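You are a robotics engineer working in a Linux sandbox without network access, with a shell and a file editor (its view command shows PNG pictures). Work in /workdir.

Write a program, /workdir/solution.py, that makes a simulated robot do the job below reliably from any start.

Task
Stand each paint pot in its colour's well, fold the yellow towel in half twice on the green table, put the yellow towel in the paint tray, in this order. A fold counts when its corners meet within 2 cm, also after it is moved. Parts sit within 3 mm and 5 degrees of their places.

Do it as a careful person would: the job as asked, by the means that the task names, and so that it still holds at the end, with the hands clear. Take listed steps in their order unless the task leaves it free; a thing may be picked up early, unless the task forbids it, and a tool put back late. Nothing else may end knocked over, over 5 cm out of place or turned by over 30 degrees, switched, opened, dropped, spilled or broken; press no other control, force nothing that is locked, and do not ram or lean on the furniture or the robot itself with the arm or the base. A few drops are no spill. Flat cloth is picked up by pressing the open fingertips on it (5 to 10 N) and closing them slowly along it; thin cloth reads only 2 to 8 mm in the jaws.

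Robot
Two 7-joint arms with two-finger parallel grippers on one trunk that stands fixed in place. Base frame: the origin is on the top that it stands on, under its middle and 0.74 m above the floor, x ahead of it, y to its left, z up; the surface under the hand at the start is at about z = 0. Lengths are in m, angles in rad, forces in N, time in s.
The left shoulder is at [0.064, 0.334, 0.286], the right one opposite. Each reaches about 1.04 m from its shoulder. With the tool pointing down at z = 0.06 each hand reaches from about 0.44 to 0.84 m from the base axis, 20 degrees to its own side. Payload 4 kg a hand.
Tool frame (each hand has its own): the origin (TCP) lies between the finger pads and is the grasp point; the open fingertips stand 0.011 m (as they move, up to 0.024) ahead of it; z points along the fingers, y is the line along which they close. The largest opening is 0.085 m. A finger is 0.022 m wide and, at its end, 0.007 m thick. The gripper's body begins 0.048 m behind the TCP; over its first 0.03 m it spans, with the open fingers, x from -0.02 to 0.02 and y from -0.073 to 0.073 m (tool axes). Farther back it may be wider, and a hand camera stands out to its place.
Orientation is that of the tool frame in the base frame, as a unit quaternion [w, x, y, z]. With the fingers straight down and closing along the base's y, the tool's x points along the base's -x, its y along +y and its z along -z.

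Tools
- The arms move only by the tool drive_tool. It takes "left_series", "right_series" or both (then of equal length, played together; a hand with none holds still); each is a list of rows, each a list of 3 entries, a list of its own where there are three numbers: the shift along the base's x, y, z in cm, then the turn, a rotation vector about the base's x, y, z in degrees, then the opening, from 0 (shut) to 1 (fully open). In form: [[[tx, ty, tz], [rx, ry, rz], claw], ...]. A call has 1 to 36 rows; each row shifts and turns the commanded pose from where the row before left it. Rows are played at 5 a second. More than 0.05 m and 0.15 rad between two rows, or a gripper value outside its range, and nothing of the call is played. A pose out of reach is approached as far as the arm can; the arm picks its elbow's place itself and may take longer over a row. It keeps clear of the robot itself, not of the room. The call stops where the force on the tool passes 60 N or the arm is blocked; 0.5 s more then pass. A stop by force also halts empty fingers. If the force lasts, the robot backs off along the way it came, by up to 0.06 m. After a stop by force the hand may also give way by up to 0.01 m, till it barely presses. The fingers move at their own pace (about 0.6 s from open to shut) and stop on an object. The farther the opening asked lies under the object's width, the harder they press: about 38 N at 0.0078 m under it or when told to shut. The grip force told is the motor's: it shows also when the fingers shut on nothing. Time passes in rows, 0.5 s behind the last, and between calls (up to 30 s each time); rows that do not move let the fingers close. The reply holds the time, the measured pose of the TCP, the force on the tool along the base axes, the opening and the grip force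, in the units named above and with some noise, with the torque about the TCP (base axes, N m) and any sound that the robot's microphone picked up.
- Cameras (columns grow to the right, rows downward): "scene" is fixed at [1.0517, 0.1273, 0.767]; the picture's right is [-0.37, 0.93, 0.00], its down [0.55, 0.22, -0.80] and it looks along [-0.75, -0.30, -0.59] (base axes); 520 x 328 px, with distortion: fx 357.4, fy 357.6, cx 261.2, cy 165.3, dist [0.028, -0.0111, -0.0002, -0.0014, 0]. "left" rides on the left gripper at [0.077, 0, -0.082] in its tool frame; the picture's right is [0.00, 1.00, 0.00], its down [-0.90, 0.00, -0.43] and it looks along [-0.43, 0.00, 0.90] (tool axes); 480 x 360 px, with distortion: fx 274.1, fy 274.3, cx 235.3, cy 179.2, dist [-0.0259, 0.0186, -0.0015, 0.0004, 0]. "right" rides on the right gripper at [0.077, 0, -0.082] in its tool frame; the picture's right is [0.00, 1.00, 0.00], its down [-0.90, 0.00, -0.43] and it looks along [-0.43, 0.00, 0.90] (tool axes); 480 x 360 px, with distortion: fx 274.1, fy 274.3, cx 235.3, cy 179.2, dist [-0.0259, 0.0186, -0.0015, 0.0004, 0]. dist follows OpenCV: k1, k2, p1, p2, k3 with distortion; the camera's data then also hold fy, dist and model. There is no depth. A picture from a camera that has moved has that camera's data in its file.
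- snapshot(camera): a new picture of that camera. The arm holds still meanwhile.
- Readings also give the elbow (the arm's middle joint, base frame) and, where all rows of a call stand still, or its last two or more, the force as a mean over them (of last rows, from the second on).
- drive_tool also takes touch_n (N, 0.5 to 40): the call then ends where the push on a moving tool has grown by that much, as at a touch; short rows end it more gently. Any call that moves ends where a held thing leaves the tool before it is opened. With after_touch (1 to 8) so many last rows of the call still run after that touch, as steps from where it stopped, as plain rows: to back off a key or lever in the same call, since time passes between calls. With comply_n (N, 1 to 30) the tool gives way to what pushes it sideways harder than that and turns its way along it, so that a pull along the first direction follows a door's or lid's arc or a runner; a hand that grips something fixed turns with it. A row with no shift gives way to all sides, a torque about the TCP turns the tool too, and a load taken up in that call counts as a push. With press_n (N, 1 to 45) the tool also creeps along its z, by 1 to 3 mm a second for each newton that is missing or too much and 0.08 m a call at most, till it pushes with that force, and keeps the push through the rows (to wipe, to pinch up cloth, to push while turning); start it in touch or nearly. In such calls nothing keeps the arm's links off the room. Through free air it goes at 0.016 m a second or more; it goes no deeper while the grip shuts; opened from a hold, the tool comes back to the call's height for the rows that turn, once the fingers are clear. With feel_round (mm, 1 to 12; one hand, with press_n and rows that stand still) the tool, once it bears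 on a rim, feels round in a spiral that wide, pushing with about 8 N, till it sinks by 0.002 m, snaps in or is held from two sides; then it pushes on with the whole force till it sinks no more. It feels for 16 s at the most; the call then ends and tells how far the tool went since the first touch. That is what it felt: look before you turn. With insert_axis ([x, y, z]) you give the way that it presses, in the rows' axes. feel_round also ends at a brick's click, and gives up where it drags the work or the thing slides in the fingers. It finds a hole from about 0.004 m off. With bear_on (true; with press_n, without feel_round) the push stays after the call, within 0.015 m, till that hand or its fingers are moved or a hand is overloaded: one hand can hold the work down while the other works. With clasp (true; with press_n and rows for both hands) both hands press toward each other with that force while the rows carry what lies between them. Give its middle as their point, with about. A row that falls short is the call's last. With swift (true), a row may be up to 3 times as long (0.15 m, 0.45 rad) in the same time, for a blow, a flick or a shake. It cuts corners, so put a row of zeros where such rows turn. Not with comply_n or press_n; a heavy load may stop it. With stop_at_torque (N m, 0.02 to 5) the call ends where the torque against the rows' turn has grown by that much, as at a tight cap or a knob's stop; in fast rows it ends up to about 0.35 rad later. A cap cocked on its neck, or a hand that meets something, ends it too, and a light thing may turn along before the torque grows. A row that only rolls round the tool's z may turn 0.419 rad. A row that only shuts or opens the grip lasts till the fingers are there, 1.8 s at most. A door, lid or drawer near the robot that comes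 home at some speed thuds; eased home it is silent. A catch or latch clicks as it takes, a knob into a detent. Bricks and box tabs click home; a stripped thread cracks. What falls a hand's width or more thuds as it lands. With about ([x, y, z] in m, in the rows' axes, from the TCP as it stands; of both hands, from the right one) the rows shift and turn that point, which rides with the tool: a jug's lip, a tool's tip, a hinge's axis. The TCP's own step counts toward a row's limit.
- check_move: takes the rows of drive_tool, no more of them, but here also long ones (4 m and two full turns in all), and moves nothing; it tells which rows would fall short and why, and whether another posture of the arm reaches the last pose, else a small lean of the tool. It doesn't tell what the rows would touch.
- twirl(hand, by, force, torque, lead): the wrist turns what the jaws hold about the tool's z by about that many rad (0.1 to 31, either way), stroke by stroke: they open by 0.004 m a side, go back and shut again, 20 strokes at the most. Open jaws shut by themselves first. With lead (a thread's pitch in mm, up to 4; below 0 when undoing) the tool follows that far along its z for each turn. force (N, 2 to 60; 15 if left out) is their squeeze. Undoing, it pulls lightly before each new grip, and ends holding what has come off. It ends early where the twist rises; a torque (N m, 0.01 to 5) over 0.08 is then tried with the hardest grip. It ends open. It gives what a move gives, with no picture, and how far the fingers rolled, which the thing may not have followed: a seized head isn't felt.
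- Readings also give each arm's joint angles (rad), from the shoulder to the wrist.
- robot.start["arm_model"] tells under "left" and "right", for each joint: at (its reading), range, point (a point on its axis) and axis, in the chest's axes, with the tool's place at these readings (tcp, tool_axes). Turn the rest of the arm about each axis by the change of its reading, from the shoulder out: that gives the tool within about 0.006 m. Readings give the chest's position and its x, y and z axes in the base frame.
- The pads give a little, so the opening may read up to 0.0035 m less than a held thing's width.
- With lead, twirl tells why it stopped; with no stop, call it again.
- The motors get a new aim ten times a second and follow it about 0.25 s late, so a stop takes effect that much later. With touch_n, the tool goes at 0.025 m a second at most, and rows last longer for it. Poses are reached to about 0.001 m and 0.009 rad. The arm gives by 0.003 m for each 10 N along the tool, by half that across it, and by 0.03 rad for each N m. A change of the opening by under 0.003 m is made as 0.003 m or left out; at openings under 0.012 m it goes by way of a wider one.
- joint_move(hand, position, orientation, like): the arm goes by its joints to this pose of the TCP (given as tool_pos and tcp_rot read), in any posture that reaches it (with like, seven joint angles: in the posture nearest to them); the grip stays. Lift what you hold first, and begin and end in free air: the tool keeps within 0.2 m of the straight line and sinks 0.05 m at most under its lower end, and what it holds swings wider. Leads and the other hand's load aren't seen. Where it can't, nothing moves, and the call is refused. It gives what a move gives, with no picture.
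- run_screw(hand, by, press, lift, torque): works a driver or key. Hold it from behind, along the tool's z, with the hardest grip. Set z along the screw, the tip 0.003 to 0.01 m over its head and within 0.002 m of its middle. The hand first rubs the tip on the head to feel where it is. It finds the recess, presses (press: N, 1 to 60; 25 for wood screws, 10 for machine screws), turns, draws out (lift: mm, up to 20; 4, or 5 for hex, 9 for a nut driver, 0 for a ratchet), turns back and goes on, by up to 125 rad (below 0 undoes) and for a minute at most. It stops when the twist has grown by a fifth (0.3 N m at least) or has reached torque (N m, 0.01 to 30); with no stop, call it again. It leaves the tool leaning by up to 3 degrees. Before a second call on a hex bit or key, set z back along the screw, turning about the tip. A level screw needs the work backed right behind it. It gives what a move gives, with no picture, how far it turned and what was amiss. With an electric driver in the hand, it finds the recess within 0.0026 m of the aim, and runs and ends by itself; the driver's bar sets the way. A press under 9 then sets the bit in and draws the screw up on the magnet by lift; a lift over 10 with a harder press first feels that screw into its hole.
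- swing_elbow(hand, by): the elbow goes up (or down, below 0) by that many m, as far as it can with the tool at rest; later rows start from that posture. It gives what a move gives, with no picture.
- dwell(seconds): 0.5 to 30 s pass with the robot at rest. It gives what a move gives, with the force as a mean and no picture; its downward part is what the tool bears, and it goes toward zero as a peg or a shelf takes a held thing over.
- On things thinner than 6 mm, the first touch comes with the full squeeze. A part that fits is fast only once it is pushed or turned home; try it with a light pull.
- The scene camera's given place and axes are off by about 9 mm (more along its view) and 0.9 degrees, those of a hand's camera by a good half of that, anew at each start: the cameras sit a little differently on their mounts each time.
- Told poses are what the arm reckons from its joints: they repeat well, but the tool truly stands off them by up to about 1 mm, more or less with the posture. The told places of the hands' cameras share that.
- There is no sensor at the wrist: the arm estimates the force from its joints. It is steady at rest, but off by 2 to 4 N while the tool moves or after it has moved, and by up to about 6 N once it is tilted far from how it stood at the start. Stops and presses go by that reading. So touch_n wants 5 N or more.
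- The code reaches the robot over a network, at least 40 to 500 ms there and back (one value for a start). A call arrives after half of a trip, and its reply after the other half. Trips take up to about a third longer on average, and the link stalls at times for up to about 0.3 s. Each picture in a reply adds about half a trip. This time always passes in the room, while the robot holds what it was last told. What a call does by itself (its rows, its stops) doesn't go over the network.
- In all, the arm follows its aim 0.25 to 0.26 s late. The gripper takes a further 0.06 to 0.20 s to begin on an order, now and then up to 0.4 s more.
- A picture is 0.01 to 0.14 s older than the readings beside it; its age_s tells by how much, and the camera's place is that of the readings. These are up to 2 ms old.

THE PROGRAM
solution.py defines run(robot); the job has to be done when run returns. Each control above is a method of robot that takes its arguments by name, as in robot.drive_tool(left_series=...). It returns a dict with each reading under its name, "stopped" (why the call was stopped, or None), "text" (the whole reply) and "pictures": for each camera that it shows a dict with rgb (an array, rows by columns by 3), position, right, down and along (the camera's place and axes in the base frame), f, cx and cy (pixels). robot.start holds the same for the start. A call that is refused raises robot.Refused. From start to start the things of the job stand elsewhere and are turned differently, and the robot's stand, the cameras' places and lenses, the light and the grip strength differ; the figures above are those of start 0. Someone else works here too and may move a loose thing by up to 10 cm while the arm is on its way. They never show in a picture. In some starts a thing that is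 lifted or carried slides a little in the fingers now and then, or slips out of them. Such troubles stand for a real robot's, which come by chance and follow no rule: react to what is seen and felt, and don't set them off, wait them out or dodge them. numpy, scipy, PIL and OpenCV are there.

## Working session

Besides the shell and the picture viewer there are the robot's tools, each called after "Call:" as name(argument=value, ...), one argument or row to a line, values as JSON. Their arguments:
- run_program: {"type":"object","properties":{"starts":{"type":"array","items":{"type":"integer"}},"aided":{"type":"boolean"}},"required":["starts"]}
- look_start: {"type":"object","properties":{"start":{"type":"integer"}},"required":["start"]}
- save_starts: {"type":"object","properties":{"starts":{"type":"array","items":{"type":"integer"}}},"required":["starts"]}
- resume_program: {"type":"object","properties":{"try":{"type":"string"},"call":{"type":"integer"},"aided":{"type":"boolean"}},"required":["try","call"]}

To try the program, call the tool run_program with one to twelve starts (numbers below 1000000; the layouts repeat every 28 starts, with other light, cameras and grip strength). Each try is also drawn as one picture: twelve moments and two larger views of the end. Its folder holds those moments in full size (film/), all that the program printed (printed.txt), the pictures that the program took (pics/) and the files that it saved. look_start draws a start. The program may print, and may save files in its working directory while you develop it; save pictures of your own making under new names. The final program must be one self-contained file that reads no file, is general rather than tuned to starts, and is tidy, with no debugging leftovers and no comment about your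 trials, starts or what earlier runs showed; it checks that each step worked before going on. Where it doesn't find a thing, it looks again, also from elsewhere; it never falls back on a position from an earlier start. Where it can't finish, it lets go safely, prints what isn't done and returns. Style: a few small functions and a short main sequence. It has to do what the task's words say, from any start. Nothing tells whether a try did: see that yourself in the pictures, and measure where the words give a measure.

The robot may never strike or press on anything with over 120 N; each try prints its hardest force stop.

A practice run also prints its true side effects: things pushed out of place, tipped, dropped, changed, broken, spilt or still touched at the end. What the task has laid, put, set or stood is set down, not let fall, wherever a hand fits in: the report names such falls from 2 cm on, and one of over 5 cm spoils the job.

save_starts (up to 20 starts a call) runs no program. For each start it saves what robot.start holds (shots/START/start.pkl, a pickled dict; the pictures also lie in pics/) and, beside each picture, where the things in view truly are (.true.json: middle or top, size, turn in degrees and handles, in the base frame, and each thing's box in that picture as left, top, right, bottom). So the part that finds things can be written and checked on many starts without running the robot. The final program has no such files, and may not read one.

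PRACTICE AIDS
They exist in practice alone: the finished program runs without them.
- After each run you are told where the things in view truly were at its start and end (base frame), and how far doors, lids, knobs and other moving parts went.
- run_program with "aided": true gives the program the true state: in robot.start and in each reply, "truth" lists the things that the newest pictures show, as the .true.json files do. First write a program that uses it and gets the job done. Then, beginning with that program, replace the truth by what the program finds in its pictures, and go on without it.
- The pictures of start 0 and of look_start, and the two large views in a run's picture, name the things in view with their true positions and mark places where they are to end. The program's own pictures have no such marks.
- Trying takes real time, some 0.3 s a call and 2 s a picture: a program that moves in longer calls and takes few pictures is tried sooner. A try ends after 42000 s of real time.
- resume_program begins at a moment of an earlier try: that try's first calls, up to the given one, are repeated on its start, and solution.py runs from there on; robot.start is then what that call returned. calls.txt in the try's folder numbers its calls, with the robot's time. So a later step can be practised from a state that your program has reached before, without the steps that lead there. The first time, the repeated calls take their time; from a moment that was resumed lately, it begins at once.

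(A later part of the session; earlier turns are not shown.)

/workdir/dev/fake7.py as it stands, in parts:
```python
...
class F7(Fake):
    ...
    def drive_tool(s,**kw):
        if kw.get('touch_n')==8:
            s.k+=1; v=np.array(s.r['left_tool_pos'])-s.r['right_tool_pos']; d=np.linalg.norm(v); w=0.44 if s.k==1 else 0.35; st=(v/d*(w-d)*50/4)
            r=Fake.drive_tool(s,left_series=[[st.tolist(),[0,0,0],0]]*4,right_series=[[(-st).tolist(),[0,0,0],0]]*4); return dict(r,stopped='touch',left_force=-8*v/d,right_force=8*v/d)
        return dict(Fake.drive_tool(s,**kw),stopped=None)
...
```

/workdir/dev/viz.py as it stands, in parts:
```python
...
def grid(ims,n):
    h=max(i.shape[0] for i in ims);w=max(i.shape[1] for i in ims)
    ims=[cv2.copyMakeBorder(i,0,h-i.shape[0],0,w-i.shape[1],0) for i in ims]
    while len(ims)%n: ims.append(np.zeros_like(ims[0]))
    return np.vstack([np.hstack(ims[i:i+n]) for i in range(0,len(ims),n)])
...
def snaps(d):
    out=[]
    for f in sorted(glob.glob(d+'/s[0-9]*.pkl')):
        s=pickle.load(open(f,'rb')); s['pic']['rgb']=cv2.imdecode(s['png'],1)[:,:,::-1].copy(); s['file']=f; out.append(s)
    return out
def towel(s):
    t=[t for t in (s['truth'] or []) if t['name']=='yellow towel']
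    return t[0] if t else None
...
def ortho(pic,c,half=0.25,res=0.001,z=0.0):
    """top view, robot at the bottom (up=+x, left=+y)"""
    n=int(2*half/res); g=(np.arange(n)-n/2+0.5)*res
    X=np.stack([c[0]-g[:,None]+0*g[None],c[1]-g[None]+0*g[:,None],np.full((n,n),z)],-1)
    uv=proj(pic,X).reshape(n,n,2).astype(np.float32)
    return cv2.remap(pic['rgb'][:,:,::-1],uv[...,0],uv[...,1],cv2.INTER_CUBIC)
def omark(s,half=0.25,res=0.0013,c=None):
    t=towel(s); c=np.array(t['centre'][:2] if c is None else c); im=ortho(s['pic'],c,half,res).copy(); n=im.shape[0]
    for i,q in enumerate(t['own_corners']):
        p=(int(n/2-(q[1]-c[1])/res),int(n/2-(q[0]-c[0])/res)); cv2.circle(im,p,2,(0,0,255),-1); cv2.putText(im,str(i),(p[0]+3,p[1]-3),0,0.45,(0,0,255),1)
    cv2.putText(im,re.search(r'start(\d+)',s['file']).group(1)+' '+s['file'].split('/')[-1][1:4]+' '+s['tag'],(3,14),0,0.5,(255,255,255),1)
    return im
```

```bash
cd /workdir; for s in 1 9 15 27 24 3 5 10 14 22 25 8; do echo "== $s"; grep -E "CLEAN|SCOOP|GAP|FOLD1|TURNED|FOLD2|SLID|TRAY|SLIP|GIVEUP|UNTWIST" runs/015_start$s/log.txt | cut -c1-150 | sed -E 's/np.float64//g; s/([0-9]\.[0-9]{3})[0-9]+/\1/g'; done; cat dev/viz.py
```

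```text
== 1
UNTWIST left [ 1.17  0.71  0.73  1.   -0.55  1.72 -2.14] [ 0.83  0.65 -0.02  0.98 -0.12  1.62 -2.42] 43.7
CLEAN 0.261 [(0.055), (0.008)]
UNTWIST right [-0.8   0.3  -0.6   1.61  0.21  1.45 -1.41] [-0.34  0.25  0.01  1.63  0.06  1.43 -1.23] 97.2
CLEAN 0.381 [(0.006), (0.007)]
CLEAN 0.388 [(0.007), (0.005)]
SCOOP left lean 25 tilt -8 over 0.024
SCOOP right lean 25 tilt 0 over 0.029
GAP left 0.002 [1.6, 0.6, 1.3]
GAP right 0.003 [0.6, 0.7, 2.7]
FOLD1 0.024 25 [[-0.01, 0.004, 0.0], [-0.007, 0.006, -0.001]]
TURNED [[-0.01, -0.009, 0.001], [-0.001, 0.013, -0.003]]
SCOOP right lean 25 tilt 0 over -0.007
GAP right 0.0 [-1.2, 1.8, -0.6]
FOLD2 False 0.228 [[0.057, -0.093, -0.001], [-0.051, 0.091, 0.002], [-0.052, 0.104, -0.0], [0.047, -0.102, -0.0]]
SLID 0.238
SCOOP right lean 25 tilt 0 over -0.009
GAP right 0.0 [-0.6, 0.8, 0.3]
TRAY 0.238 [[0.019, -0.113, -0.001], [-0.014, 0.11, 0.001], [-0.012, 0.12, 0.0], [0.006, -0.118, -0.001]]
== 9
UNTWIST left [ 1.17  0.72  0.75  0.99 -0.56  1.73 -2.14] [ 0.83  0.66 -0.02  0.97 -0.12  1.63 -2.42] 49.1
UNTWIST right [-0.72  0.29 -0.5   1.62  0.18  1.45 -1.38] [-0.36  0.25 -0.01  1.63  0.06  1.43 -1.24] 80.9
CLEAN 0.353 [(0.018), (0.001)]
CLEAN 0.362 [(0.019), (0.010)]
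CLEAN 0.356 [(0.019), (0.001)]
CLEAN 0.361 [(0.018), (0.012)]
GIVEUP not flat
== 15
UNTWIST left [ 1.27  0.79  1.06  1.01 -0.75  1.81 -2.02] [ 0.83  0.66 -0.02  0.98 -0.12  1.62 -2.42] 36.0
UNTWIST right [-0.79  0.3  -0.59  1.61  0.2   1.45 -1.41] [-0.33  0.25  0.02  1.63  0.05  1.43 -1.23] 50.8
CLEAN 0.388 [(0.003), (0.006)]
CLEAN 0.362 [(0.018), (0.005)]
CLEAN 0.357 [(0.019), (0.005)]
CLEAN 0.357 [(0.019), (0.004)]
GIVEUP not flat
== 27
UNTWIST left [ 1.27  0.8   1.06  1.   -0.75  1.81 -2.02] [ 0.83  0.66 -0.02  0.97 -0.12  1.63 -2.41] 59.4
CLEAN 0.240 [(0.131), (0.012)]
SLIP no stroke
== 24
UNTWIST right [ 1.15  0.39  1.    1.59 -0.36  1.52 -1.67] [ 0.45  0.29  0.    1.57 -0.08  1.44 -2.01] 56.5
UNTWIST left [ 0.68  0.24  0.52  1.67 -0.14  1.44 -1.7 ] [ 0.27  0.23  0.    1.65 -0.04  1.43 -1.83] 73.2
CLEAN 0.392 [(0.001), (0.007)]
CLEAN 0.385 [(0.001), (0.004)]
SCOOP left lean 25 tilt 0 over 0.027
SCOOP right lean 25 tilt 0 over 0.024
GAP left 0.001 [-0.4, -0.4, 0.4]
GAP right 0.010 [-0.6, -0.3, 1.8]
FOLD1 0.024 25 [[0.001, 0.003, -0.015], [-0.002, 0.005, -0.001]]
UNTWIST left [ 0.83  0.26  0.72  1.68 -0.19  1.45 -1.64] [ 0.27  0.22  0.    1.66 -0.05  1.42 -1.83] 147.0
TURNED [[-0.003, -0.002, -0.002], [-0.006, -0.001, -0.002]]
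SCOOP left lean 25 tilt -12 over 0.022
SCOOP right lean 25 tilt -12 over 0.022
GAP left 0.003 [-0.7, -1.2, 4.2]
GAP right 0.002 [0.3, 0.5, 0.2]
FOLD2 True 0.027 [[0.006, -0.001, 0.002], [-0.011, 0.013, -0.0], [0.003, -0.011, -0.002], [0.003, -0.001, 0.0]]
SLID 0.027
SCOOP left lean 25 tilt 0 over 0.025
GAP left 0.005 [-1.0, -0.9, 3.5]
TRAY 0.141 [[-0.038, 0.015, -0.005], [0.09, -0.044, -0.001], [-0.022, 0.008, 0.008], [-0.029, 0.02, -0.004]]
== 3
UNTWIST left [ 1.24  0.76  0.96  1.   -0.68  1.78 -2.06] [ 0.83  0.66 -0.02  0.98 -0.12  1.62 -2.42] 60.8
CLEAN 0.264 [(0.009), (0.004)]
CLEAN 0.376 [(0.005), (0.007)]
CLEAN 0.389 [(0.005), (0.002)]
CLEAN 0.390 [(0.004), (0.008)]
SCOOP left lean 25 tilt -8 over 0.030
SCOOP right lean 25 tilt 0 over 0.035
GAP left 0.002 [1.0, -0.1, 1.5]
GAP right 0.002 [1.3, 0.1, 0.8]
FOLD1 0.032 25 [[0.01, 0.011, 0.005], [-0.011, 0.018, 0.0]]
UNTWIST left [ 1.06  0.67  0.48  1.01 -0.4   1.66 -2.23] [ 0.83  0.65 -0.02  0.99 -0.12  1.61 -2.42] 190.2
TURNED [[-0.001, -0.005, 0.01], [-0.022, -0.034, 0.0]]
SCOOP left lean 25 tilt -12 over 0.028
SCOOP right lean 25 tilt -12 over 0.028
GAP left 0.003 [0.3, 0.9, 0.9]
GAP right 0.0 [1.7, 1.6, -0.5]
FOLD2 True 0.075 [[0.006, 0.012, -0.007], [-0.022, 0.03, 0.01], [0.006, -0.038, -0.007], [0.011, -0.003, 0.005]]
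SLID 0.084
SCOOP right lean 25 tilt 0 over 0.033
GAP right 0.010 [0.7, 0.8, 2.5]
TRAY 0.067 [[0.015, 0.027, -0.002], [-0.005, 0.018, 0.007], [-0.011, -0.035, -0.009], [0.0, -0.011, 0.005]]
== 5
UNTWIST left [ 1.16  0.71  0.74  1.   -0.55  1.72 -2.14] [ 0.83  0.66 -0.02  0.97 -0.12  1.63 -2.43] 52.9
CLEAN 0.353 [(0.011), (0.001)]
CLEAN 0.357 [(0.012), (0.005)]
CLEAN 0.355 [(0.011), (0.002)]
CLEAN 0.356 [(0.011), (0.005)]
GIVEUP not flat
== 10
UNTWIST left [ 1.24  0.75  0.93  1.01 -0.66  1.76 -2.07] [ 0.83  0.65 -0.02  0.99 -0.12  1.61 -2.42] 53.5
CLEAN 0.216 [(0.097), (0.007)]
CLEAN 0.389 [(6.206e-17), (0.008)]
CLEAN 0.391 [(0.004), (0.011)]
SCOOP left lean 36 tilt -20 over 0.030
SCOOP right lean 36 tilt 0 over 0.036
GAP left 0.001 [0.5, -1.4, 6.7]
GAP right 0.002 [0.8, 1.0, 0.9]
FOLD1 0.032 36 [[0.009, 0.004, 0.003], [-0.009, 0.017, -0.002]]
UNTWIST left [ 1.06  0.67  0.48  1.   -0.4   1.67 -2.23] [ 0.83  0.65 -0.03  0.98 -0.11  1.62 -2.42] 160.3
TURNED [[0.0, -0.009, 0.003], [-0.018, -0.008, -0.002]]
SCOOP left lean 36 tilt -20 over 0.025
SCOOP right lean 36 tilt -12 over 0.025
GAP left 0.049 [-4.3, -11.8, -8.1]
GAP right 0.001 [1.9, -0.4, -2.1]
SLIP stopped in row 3 (left hand): the held thing left the tool; the commanded pose is now the measured one
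== 14
UNTWIST left [ 1.22  0.75  0.9   1.01 -0.65  1.76 -2.08] [ 0.83  0.66 -0.02  0.98 -0.12  1.62 -2.42] 53.3
UNTWIST right [-0.7   0.28 -0.47  1.62  0.17  1.44 -1.36] [-0.35  0.24  0.    1.64  0.06  1.42 -1.23] 55.4
CLEAN 0.256 [(0.126), (0.004)]
CLEAN 0.349 [(0.015), (0.013)]
CLEAN 0.352 [(0.016), (0.009)]
GIVEUP not flat
== 22
UNTWIST left [ 1.24  0.76  0.96  1.01 -0.68  1.77 -2.06] [ 0.83  0.65 -0.01  0.98 -0.13  1.62 -2.41] 63.3
CLEAN 0.282 [(0.184), (0.023)]
UNTWIST right [-0.7   0.28 -0.46  1.62  0.17  1.44 -1.37] [-0.36  0.25 -0.01  1.63  0.06  1.43 -1.24] 100.9
CLEAN 0.389 [(0.004), (0.010)]
CLEAN 0.394 [(0.008), (0.014)]
SCOOP left lean 25 tilt -8 over 0.028
SCOOP right lean 25 tilt 0 over 0.034
GAP left 0.002 [0.6, 1.3, -0.2]
GAP right 0.002 [-0.6, 2.8, 0.3]
FOLD1 0.032 25 [[0.033, 0.005, -0.004], [0.03, 0.0, -0.006]]
TURNED [[0.027, 0.017, -0.005], [0.029, -0.002, -0.006]]
SCOOP right lean 25 tilt 0 over -0.050
GAP right 0.002 [0.3, 1.8, 1.3]
FOLD2 False 0.210 [[0.069, 0.006, -0.028], [0.019, 0.062, 0.039], [0.041, -0.079, -0.048], [-0.128, 0.011, 0.039]]
SLID 0.21
SCOOP right lean 25 tilt 0 over 0.014
GAP right 0.008 [4.5, 1.6, 1.2]
TRAY 0.158 [[0.015, -0.03, -0.013], [-0.053, 0.039, 0.039], [0.081, -0.026, -0.014], [-0.044, 0.018, -0.014]]
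== 25
UNTWIST left [ 1.22  0.74  0.88  1.02 -0.63  1.74 -2.09] [ 0.83  0.65 -0.02  0.99 -0.12  1.62 -2.42] 65.7
CLEAN 0.189 [(0.115), (0.011)]
CLEAN 0.376 [(0.012), (0.019)]
CLEAN 0.386 [(0.005), (0.019)]
SCOOP left lean 36 tilt -20 over 0.026
SCOOP right lean 36 tilt 0 over 0.037
GAP left 0.001 [-0.4, -0.3, 4.0]
GAP right 0.002 [-1.4, -2.3, 5.7]
UNTWIST right [-0.7   0.27 -0.46  1.63  0.16  1.43 -1.36] [-0.33  0.24  0.02  1.64  0.06  1.42 -1.23] 158.2
FOLD1 0.024 36 [[-0.009, 0.0, -0.007], [-0.005, 0.001, -0.001]]
UNTWIST left [ 1.08  0.67  0.51  1.   -0.41  1.66 -2.22] [ 0.83  0.65 -0.02  0.99 -0.12  1.62 -2.42] 178.9
TURNED [[-0.001, -0.002, -0.003], [-0.002, -0.002, -0.001]]
SCOOP right lean 36 tilt 0 over 0.025
GAP right 0.002 [-2.2, -1.8, 4.3]
FOLD2 False 0.069 [[-0.001, 0.005, 0.009], [-0.03, -0.026, -0.003], [0.019, 0.022, -0.015], [0.012, -0.001, 0.009]]
SLID 0.070
SCOOP right lean 36 tilt 0 over 0.023
GAP right 0.006 [-1.8, 0.0, 7.6]
TRAY 0.120 [[-0.056, 0.003, -0.008], [0.062, -0.014, 0.008], [0.046, 0.008, 0.008], [-0.054, 0.005, -0.007]]
== 8
UNTWIST left [ 0.82  0.26  0.71  1.68 -0.19  1.45 -1.64] [ 0.26  0.23 -0.01  1.66 -0.04  1.43 -1.83] 59.2
UNTWIST right [-0.24  0.48 -1.06  1.55  0.3   1.48 -2.42] [ 0.44  0.29 -0.02  1.57 -0.07  1.44 -2.01] 62.6
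CLEAN 0.393 [(0.012), (0.001)]
CLEAN 0.388 [(0.018), (0.009)]
SCOOP left lean 36 tilt 0 over 0.035
SCOOP right lean 36 tilt 0 over 0.036
GAP left 0.003 [0.0, -2.8, 2.5]
GAP right 0.003 [-0.7, 1.2, -0.1]
FOLD1 0.032 36 [[0.05, 0.007, -0.007], [0.012, 0.015, -0.008]]
UNTWIST left [ 0.96  0.28  0.89  1.69 -0.23  1.45 -1.59] [ 0.27  0.22 -0.    1.66 -0.04  1.42 -1.84] 140.1
TURNED [[0.001, 0.047, -0.009], [-0.017, 0.019, -0.02]]
SCOOP left lean 36 tilt -4 over 0.027
GAP left 0.002 [-1.4, -2.1, -1.2]
FOLD2 False 0.183 [[-0.069, -0.057, 0.034], [0.016, 0.088, -0.039], [0.033, -0.002, -0.026], [0.021, -0.03, 0.03]]
SLID 0.184
SCOOP left lean 36 tilt -8 over 0.031
GAP left 0.004 [-0.4, -1.8, 2.3]
TRAY 0.162 [[-0.031, -0.029, -0.014], [0.083, 0.002, 0.007], [0.026, 0.02, 0.013], [-0.079, 0.007, -0.006]]
import numpy as np, cv2, json, pickle
def load(path):
    p=json.load(open(path.replace('.png','.json'))); p={k:(np.array(v) if isinstance(v,list) else v) for k,v in p.items()}
    p['rgb']=cv2.imread(path)[:,:,::-1].copy(); return p
def proj(p,X):
    X=np.asarray(X,float).reshape(-1,3)
    R=np.array([p['right'],p['down'],p['along']]); c=(X-p['position'])@R.T
    K=np.array([[p['f'],0,p['cx']],[0,p['fy'],p['cy']],[0,0,1]])
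    return cv2.projectPoints(c,np.zeros(3),np.zeros(3),K,p['dist'])[0].reshape(-1,2)
def ray(p,uv):
    K=np.array([[p['f'],0,p['cx']],[0,p['fy'],p['cy']],[0,0,1]])
    n=cv2.undistortPoints(np.array(uv,float).reshape(-1,1,2),K,p['dist']).reshape(-1,2)
    return np.c_[n,np.ones(len(n))]@np.array([p['right'],p['down'],p['along']])
def tri(obs):
    A=np.zeros((3,3));b=np.zeros(3)
    for p,uv in obs:
        d=ray(p,uv)[0];d/=np.linalg.norm(d);M=np.eye(3)-np.outer(d,d);A+=M;b+=M@p['position']
    return np.linalg.solve(A,b)
def grid(ims,n):
    h=max(i.shape[0] for i in ims);w=max(i.shape[1] for i in ims)
    ims=[cv2.copyMakeBorder(i,0,h-i.shape[0],0,w-i.shape[1],0) for i in ims]
    while len(ims)%n: ims.append(np.zeros_like(ims[0]))
    return np.vstack([np.hstack(ims[i:i+n]) for i in range(0,len(ims),n)])
import glob,re
def snaps(d):
    out=[]
    for f in sorted(glob.glob(d+'/s[0-9]*.pkl')):
        s=pickle.load(open(f,'rb')); s['pic']['rgb']=cv2.imdecode(s['png'],1)[:,:,::-1].copy(); s['file']=f; out.append(s)
    return out
def towel(s):
    t=[t for t in (s['truth'] or []) if t['name']=='yellow towel']
    return t[0] if t else None
def marked(s,zoom=None,size=(384,288),mark=True):
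    im=s['pic']['rgb'][:,:,::-1].copy(); t=towel(s)
    o=np.zeros(2);k=1.0
    if zoom and t is not None:
        c=proj(s['pic'],t['centre'])[0]; d=np.linalg.norm(np.array(t['centre'])-s['pic']['position']); w=zoom*s['pic']['f']/d
        k=size[0]/w; o=c-np.array(size)/2/k
    else: k=size[0]/im.shape[1]
    im=cv2.warpAffine(im,np.array([[k,0,-o[0]*k],[0,k,-o[1]*k]]),size,flags=cv2.INTER_CUBIC)
    if t is not None and mark:
        for i,uv in enumerate(proj(s['pic'],t['own_corners'])):
            if np.abs(uv).max()<5000: cv2.putText(im,str(i),tuple(np.int32((uv-o)*k+[-4,4])),0,0.45,(0,0,255),1)
    cv2.putText(im,re.search(r'start(\d+)',s['file']).group(1)+' '+s['file'].split('/')[-1][1:4]+' '+s['tag'],(3,14),0,0.5,(255,255,255),1)
    return im
def ortho(pic,c,half=0.25,res=0.001,z=0.0):
    """top view, robot at the bottom (up=+x, left=+y)"""
    n=int(2*half/res); g=(np.arange(n)-n/2+0.5)*res
    X=np.stack([c[0]-g[:,None]+0*g[None],c[1]-g[None]+0*g[:,None],np.full((n,n),z)],-1)
    uv=proj(pic,X).reshape(n,n,2).astype(np.float32)
    return cv2.remap(pic['rgb'][:,:,::-1],uv[...,0],uv[...,1],cv2.INTER_CUBIC)
def omark(s,half=0.25,res=0.0013,c=None):
    t=towel(s); c=np.array(t['centre'][:2] if c is None else c); im=ortho(s['pic'],c,half,res).copy(); n=im.shape[0]
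    for i,q in enumerate(t['own_corners']):
        p=(int(n/2-(q[1]-c[1])/res),int(n/2-(q[0]-c[0])/res)); cv2.circle(im,p,2,(0,0,255),-1); cv2.putText(im,str(i),(p[0]+3,p[1]-3),0,0.45,(0,0,255),1)
    cv2.putText(im,re.search(r'start(\d+)',s['file']).group(1)+' '+s['file'].split('/')[-1][1:4]+' '+s['tag'],(3,14),0,0.5,(255,255,255),1)
    return im
```

```bash
cd /workdir; cat >> dev/viz.py <<'EOF'
def pair_ortho(a,b,c=None,half=0.27,res=0.0017):
    """stitched top view of a two-camera survey"""
    mid=(np.array(a['reading']['left_tool_pos'])+np.array(a['reading']['right_tool_pos']))/2
    c=np.array([0.33,mid[1]]) if c is None else c
    A,B=ortho(a['pic'],c,half,res),ortho(b['pic'],c,half,res); n=A.shape[0]
    im=np.hstack([A[:,:n//2],B[:,n//2:]]).copy(); t=towel(b) or towel(a)
    if t:
        for i,q in enumerate(t['own_corners']):
            p=(int(n/2-(q[1]-c[1])/res),int(n/2-(q[0]-c[0])/res)); cv2.circle(im,p,2,(0,0,255),-1); cv2.putText(im,str(i),(p[0]+3,p[1]-3),0,0.45,(0,0,255),1)
    cv2.putText(im,re.search(r'start(\d+)',a['file']).group(1)+' '+a['file'].split('/')[-1][1:4]+' '+a['tag'],(3,14),0,0.5,(255,255,255),1)
    return im
def surveys(d,tags):
    S=snaps(d); return [(a,b) for a,b in zip(S,S[1:]) if a['tag']==b['tag'] and a['tag'] in tags and a['camera']=='left' and b['camera']=='right']
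EOF
python3 - <<'EOF'
import sys; sys.path.insert(0,'/workdir/dev')
from viz import *
rows=[]
for s in (1,9,15,27,24,3):
    ims=[pair_ortho(a,b,res=0.0022) for a,b in surveys(f'/workdir/runs/015_start{s}',('heap','diagonal','hung','placed'))][:7]
    ims+= [np.zeros_like(ims[0])]*(7-len(ims)); rows+=ims
cv2.imwrite('/workdir/viz/a.png',grid(rows,7))
rows=[]
for s in (5,10,14,22,25,8):
    ims=[pair_ortho(a,b,res=0.0022) for a,b in surveys(f'/workdir/runs/015_start{s}',('heap','diagonal','hung','placed'))][:7]
    ims+= [np.zeros_like(ims[0])]*(7-len(ims)); rows+=ims
cv2.imwrite('/workdir/viz/b.png',grid(rows,7))
EOF
```

```text
(no output)
```

View /workdir/viz/a.png

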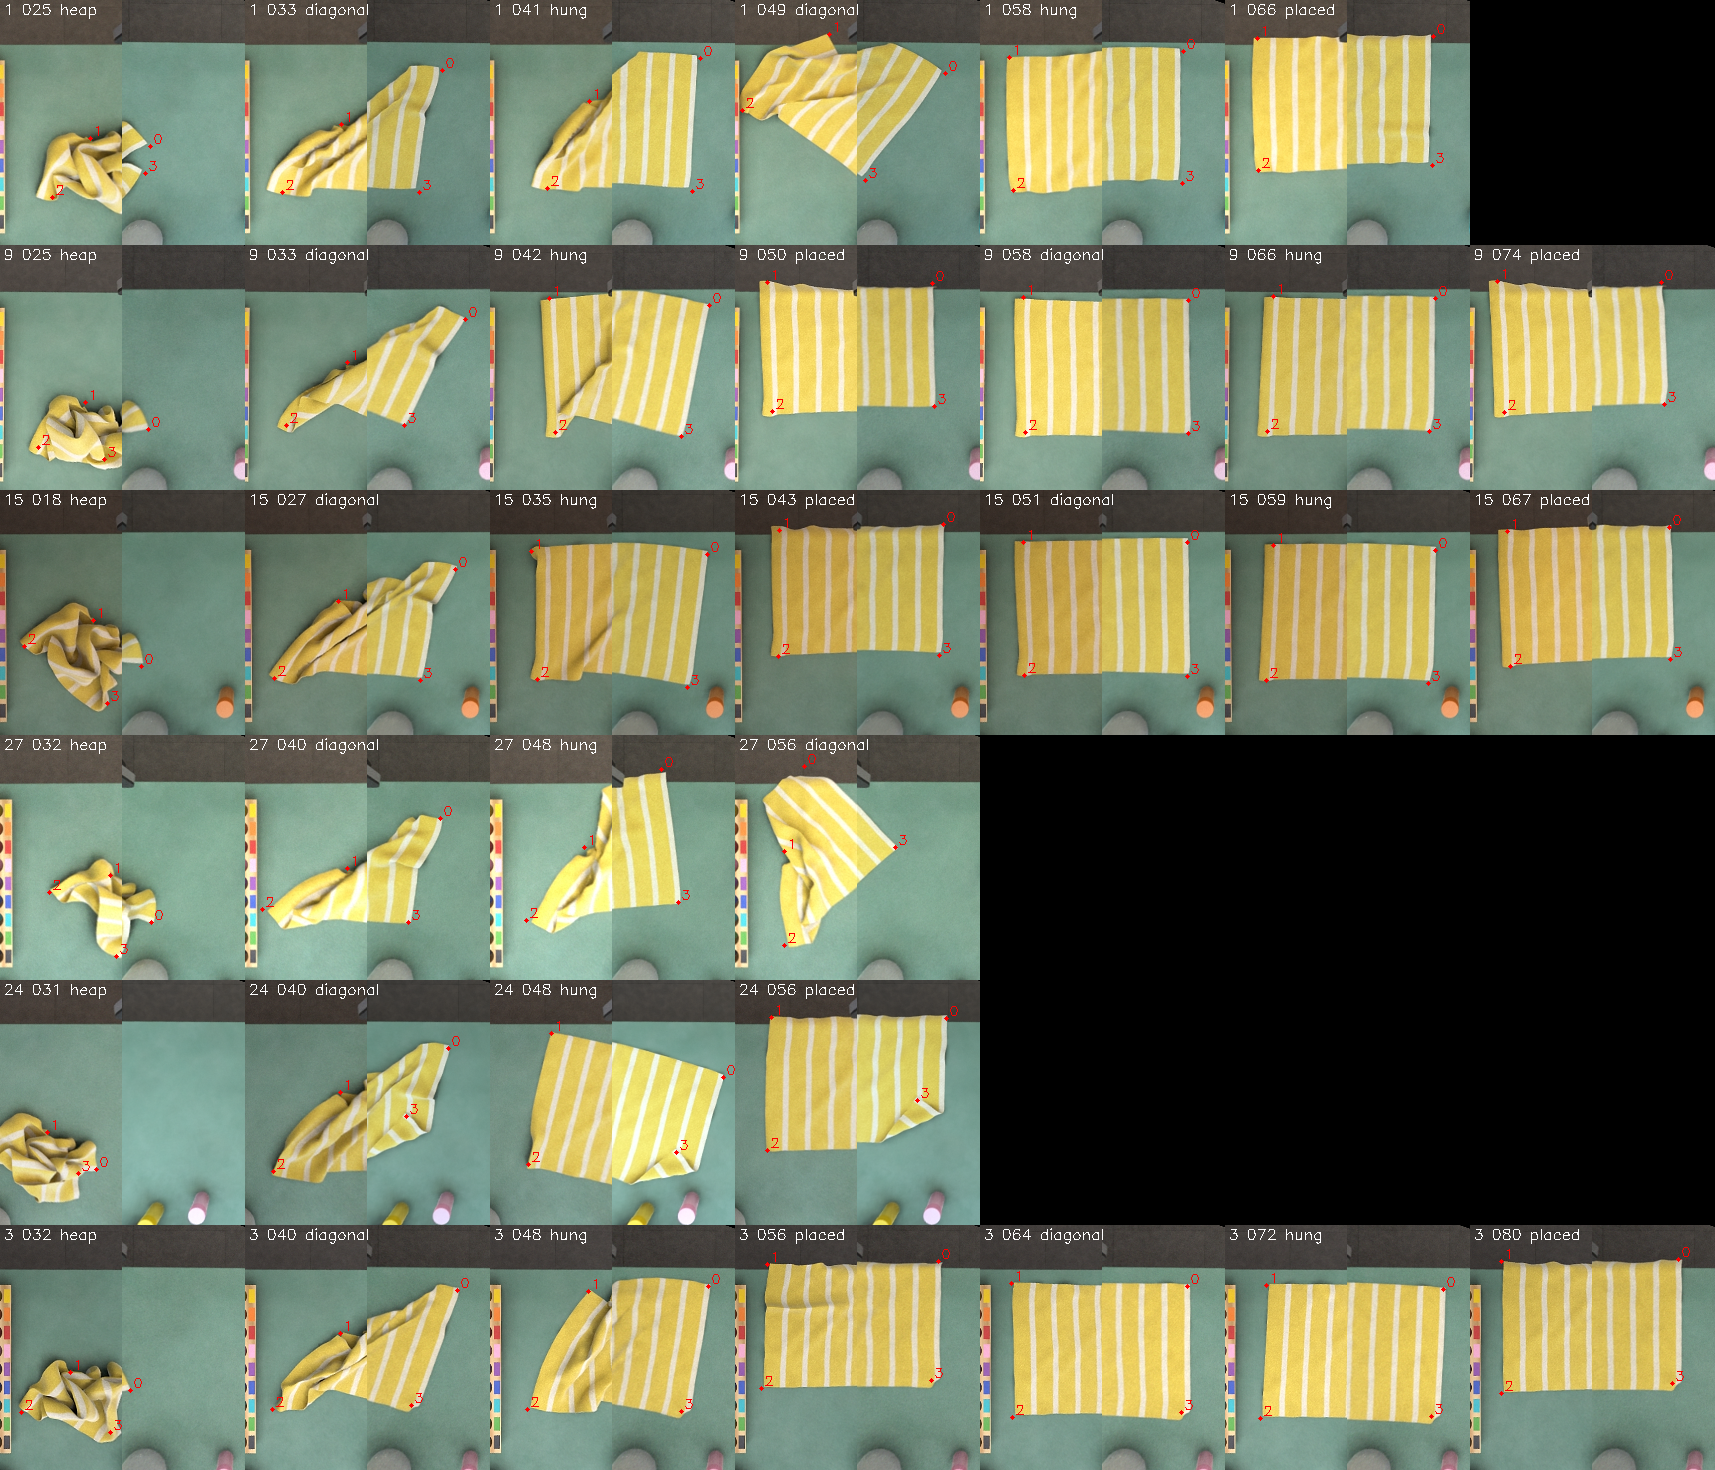

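View /workdir/viz/b.png

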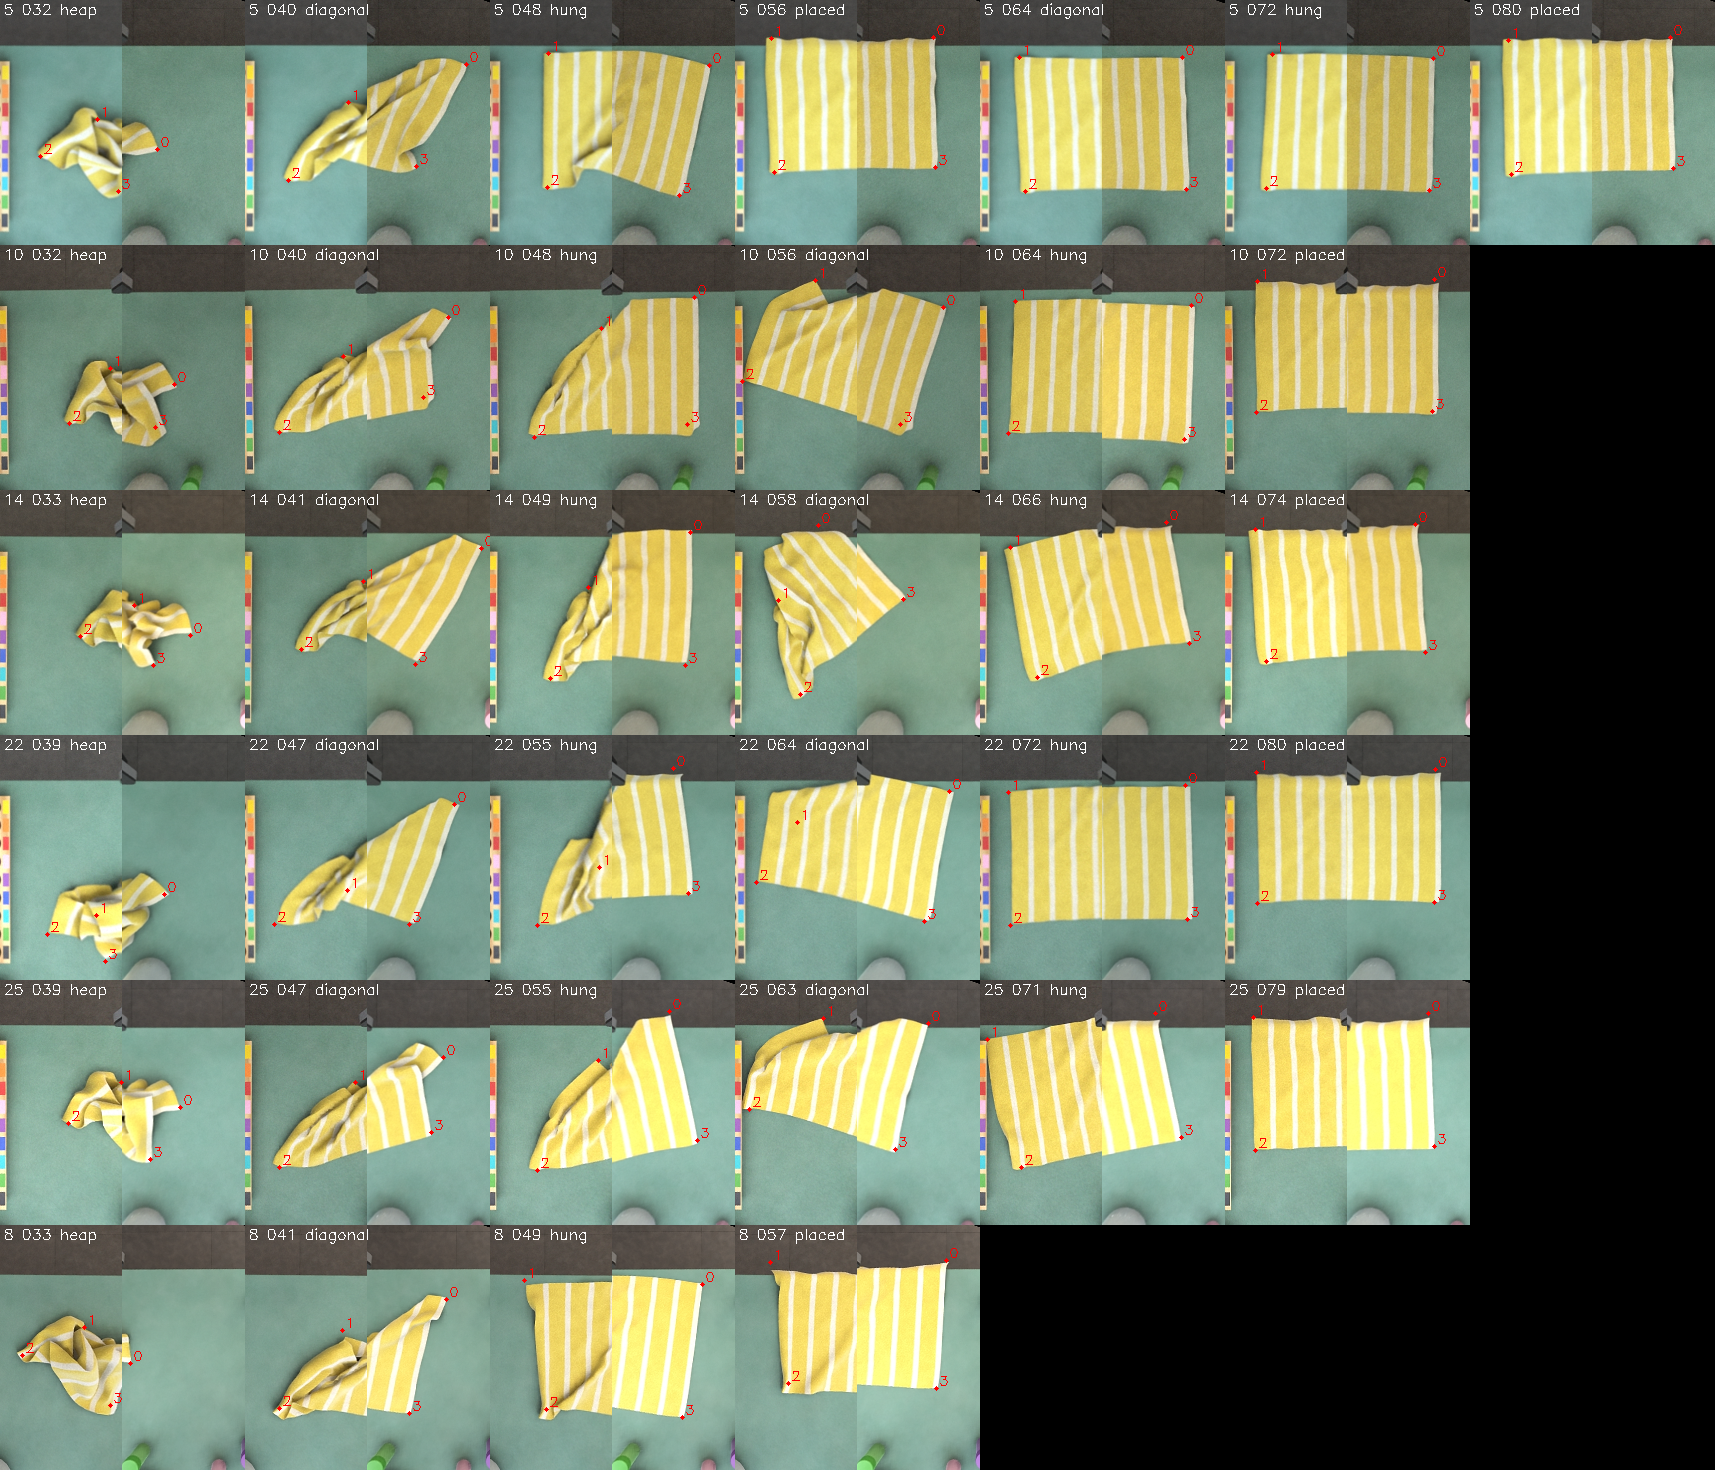

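```bash
cd /workdir; python3 - <<'EOF'
import sys; sys.path.insert(0,'/workdir/dev')
from viz import *
rows=[]
for s in (1,24,3,10,22,25,8):
    ims=[pair_ortho(a,b,res=0.0018) for a,b in surveys(f'/workdir/runs/015_start{s}',('fold1','turned','fold2','slid'))][:4]
    t=[x for x in snaps(f'/workdir/runs/015_start{s}') if x['tag']=='tray' and x['camera']!='scene']
    if t: ims.append(omark(t[0],0.27,0.0018))
    ims+= [np.zeros_like(ims[0])]*(5-len(ims)); rows+=ims
cv2.imwrite('/workdir/viz/a.png',grid(rows,5))
EOF
```

```text
(no output)
```

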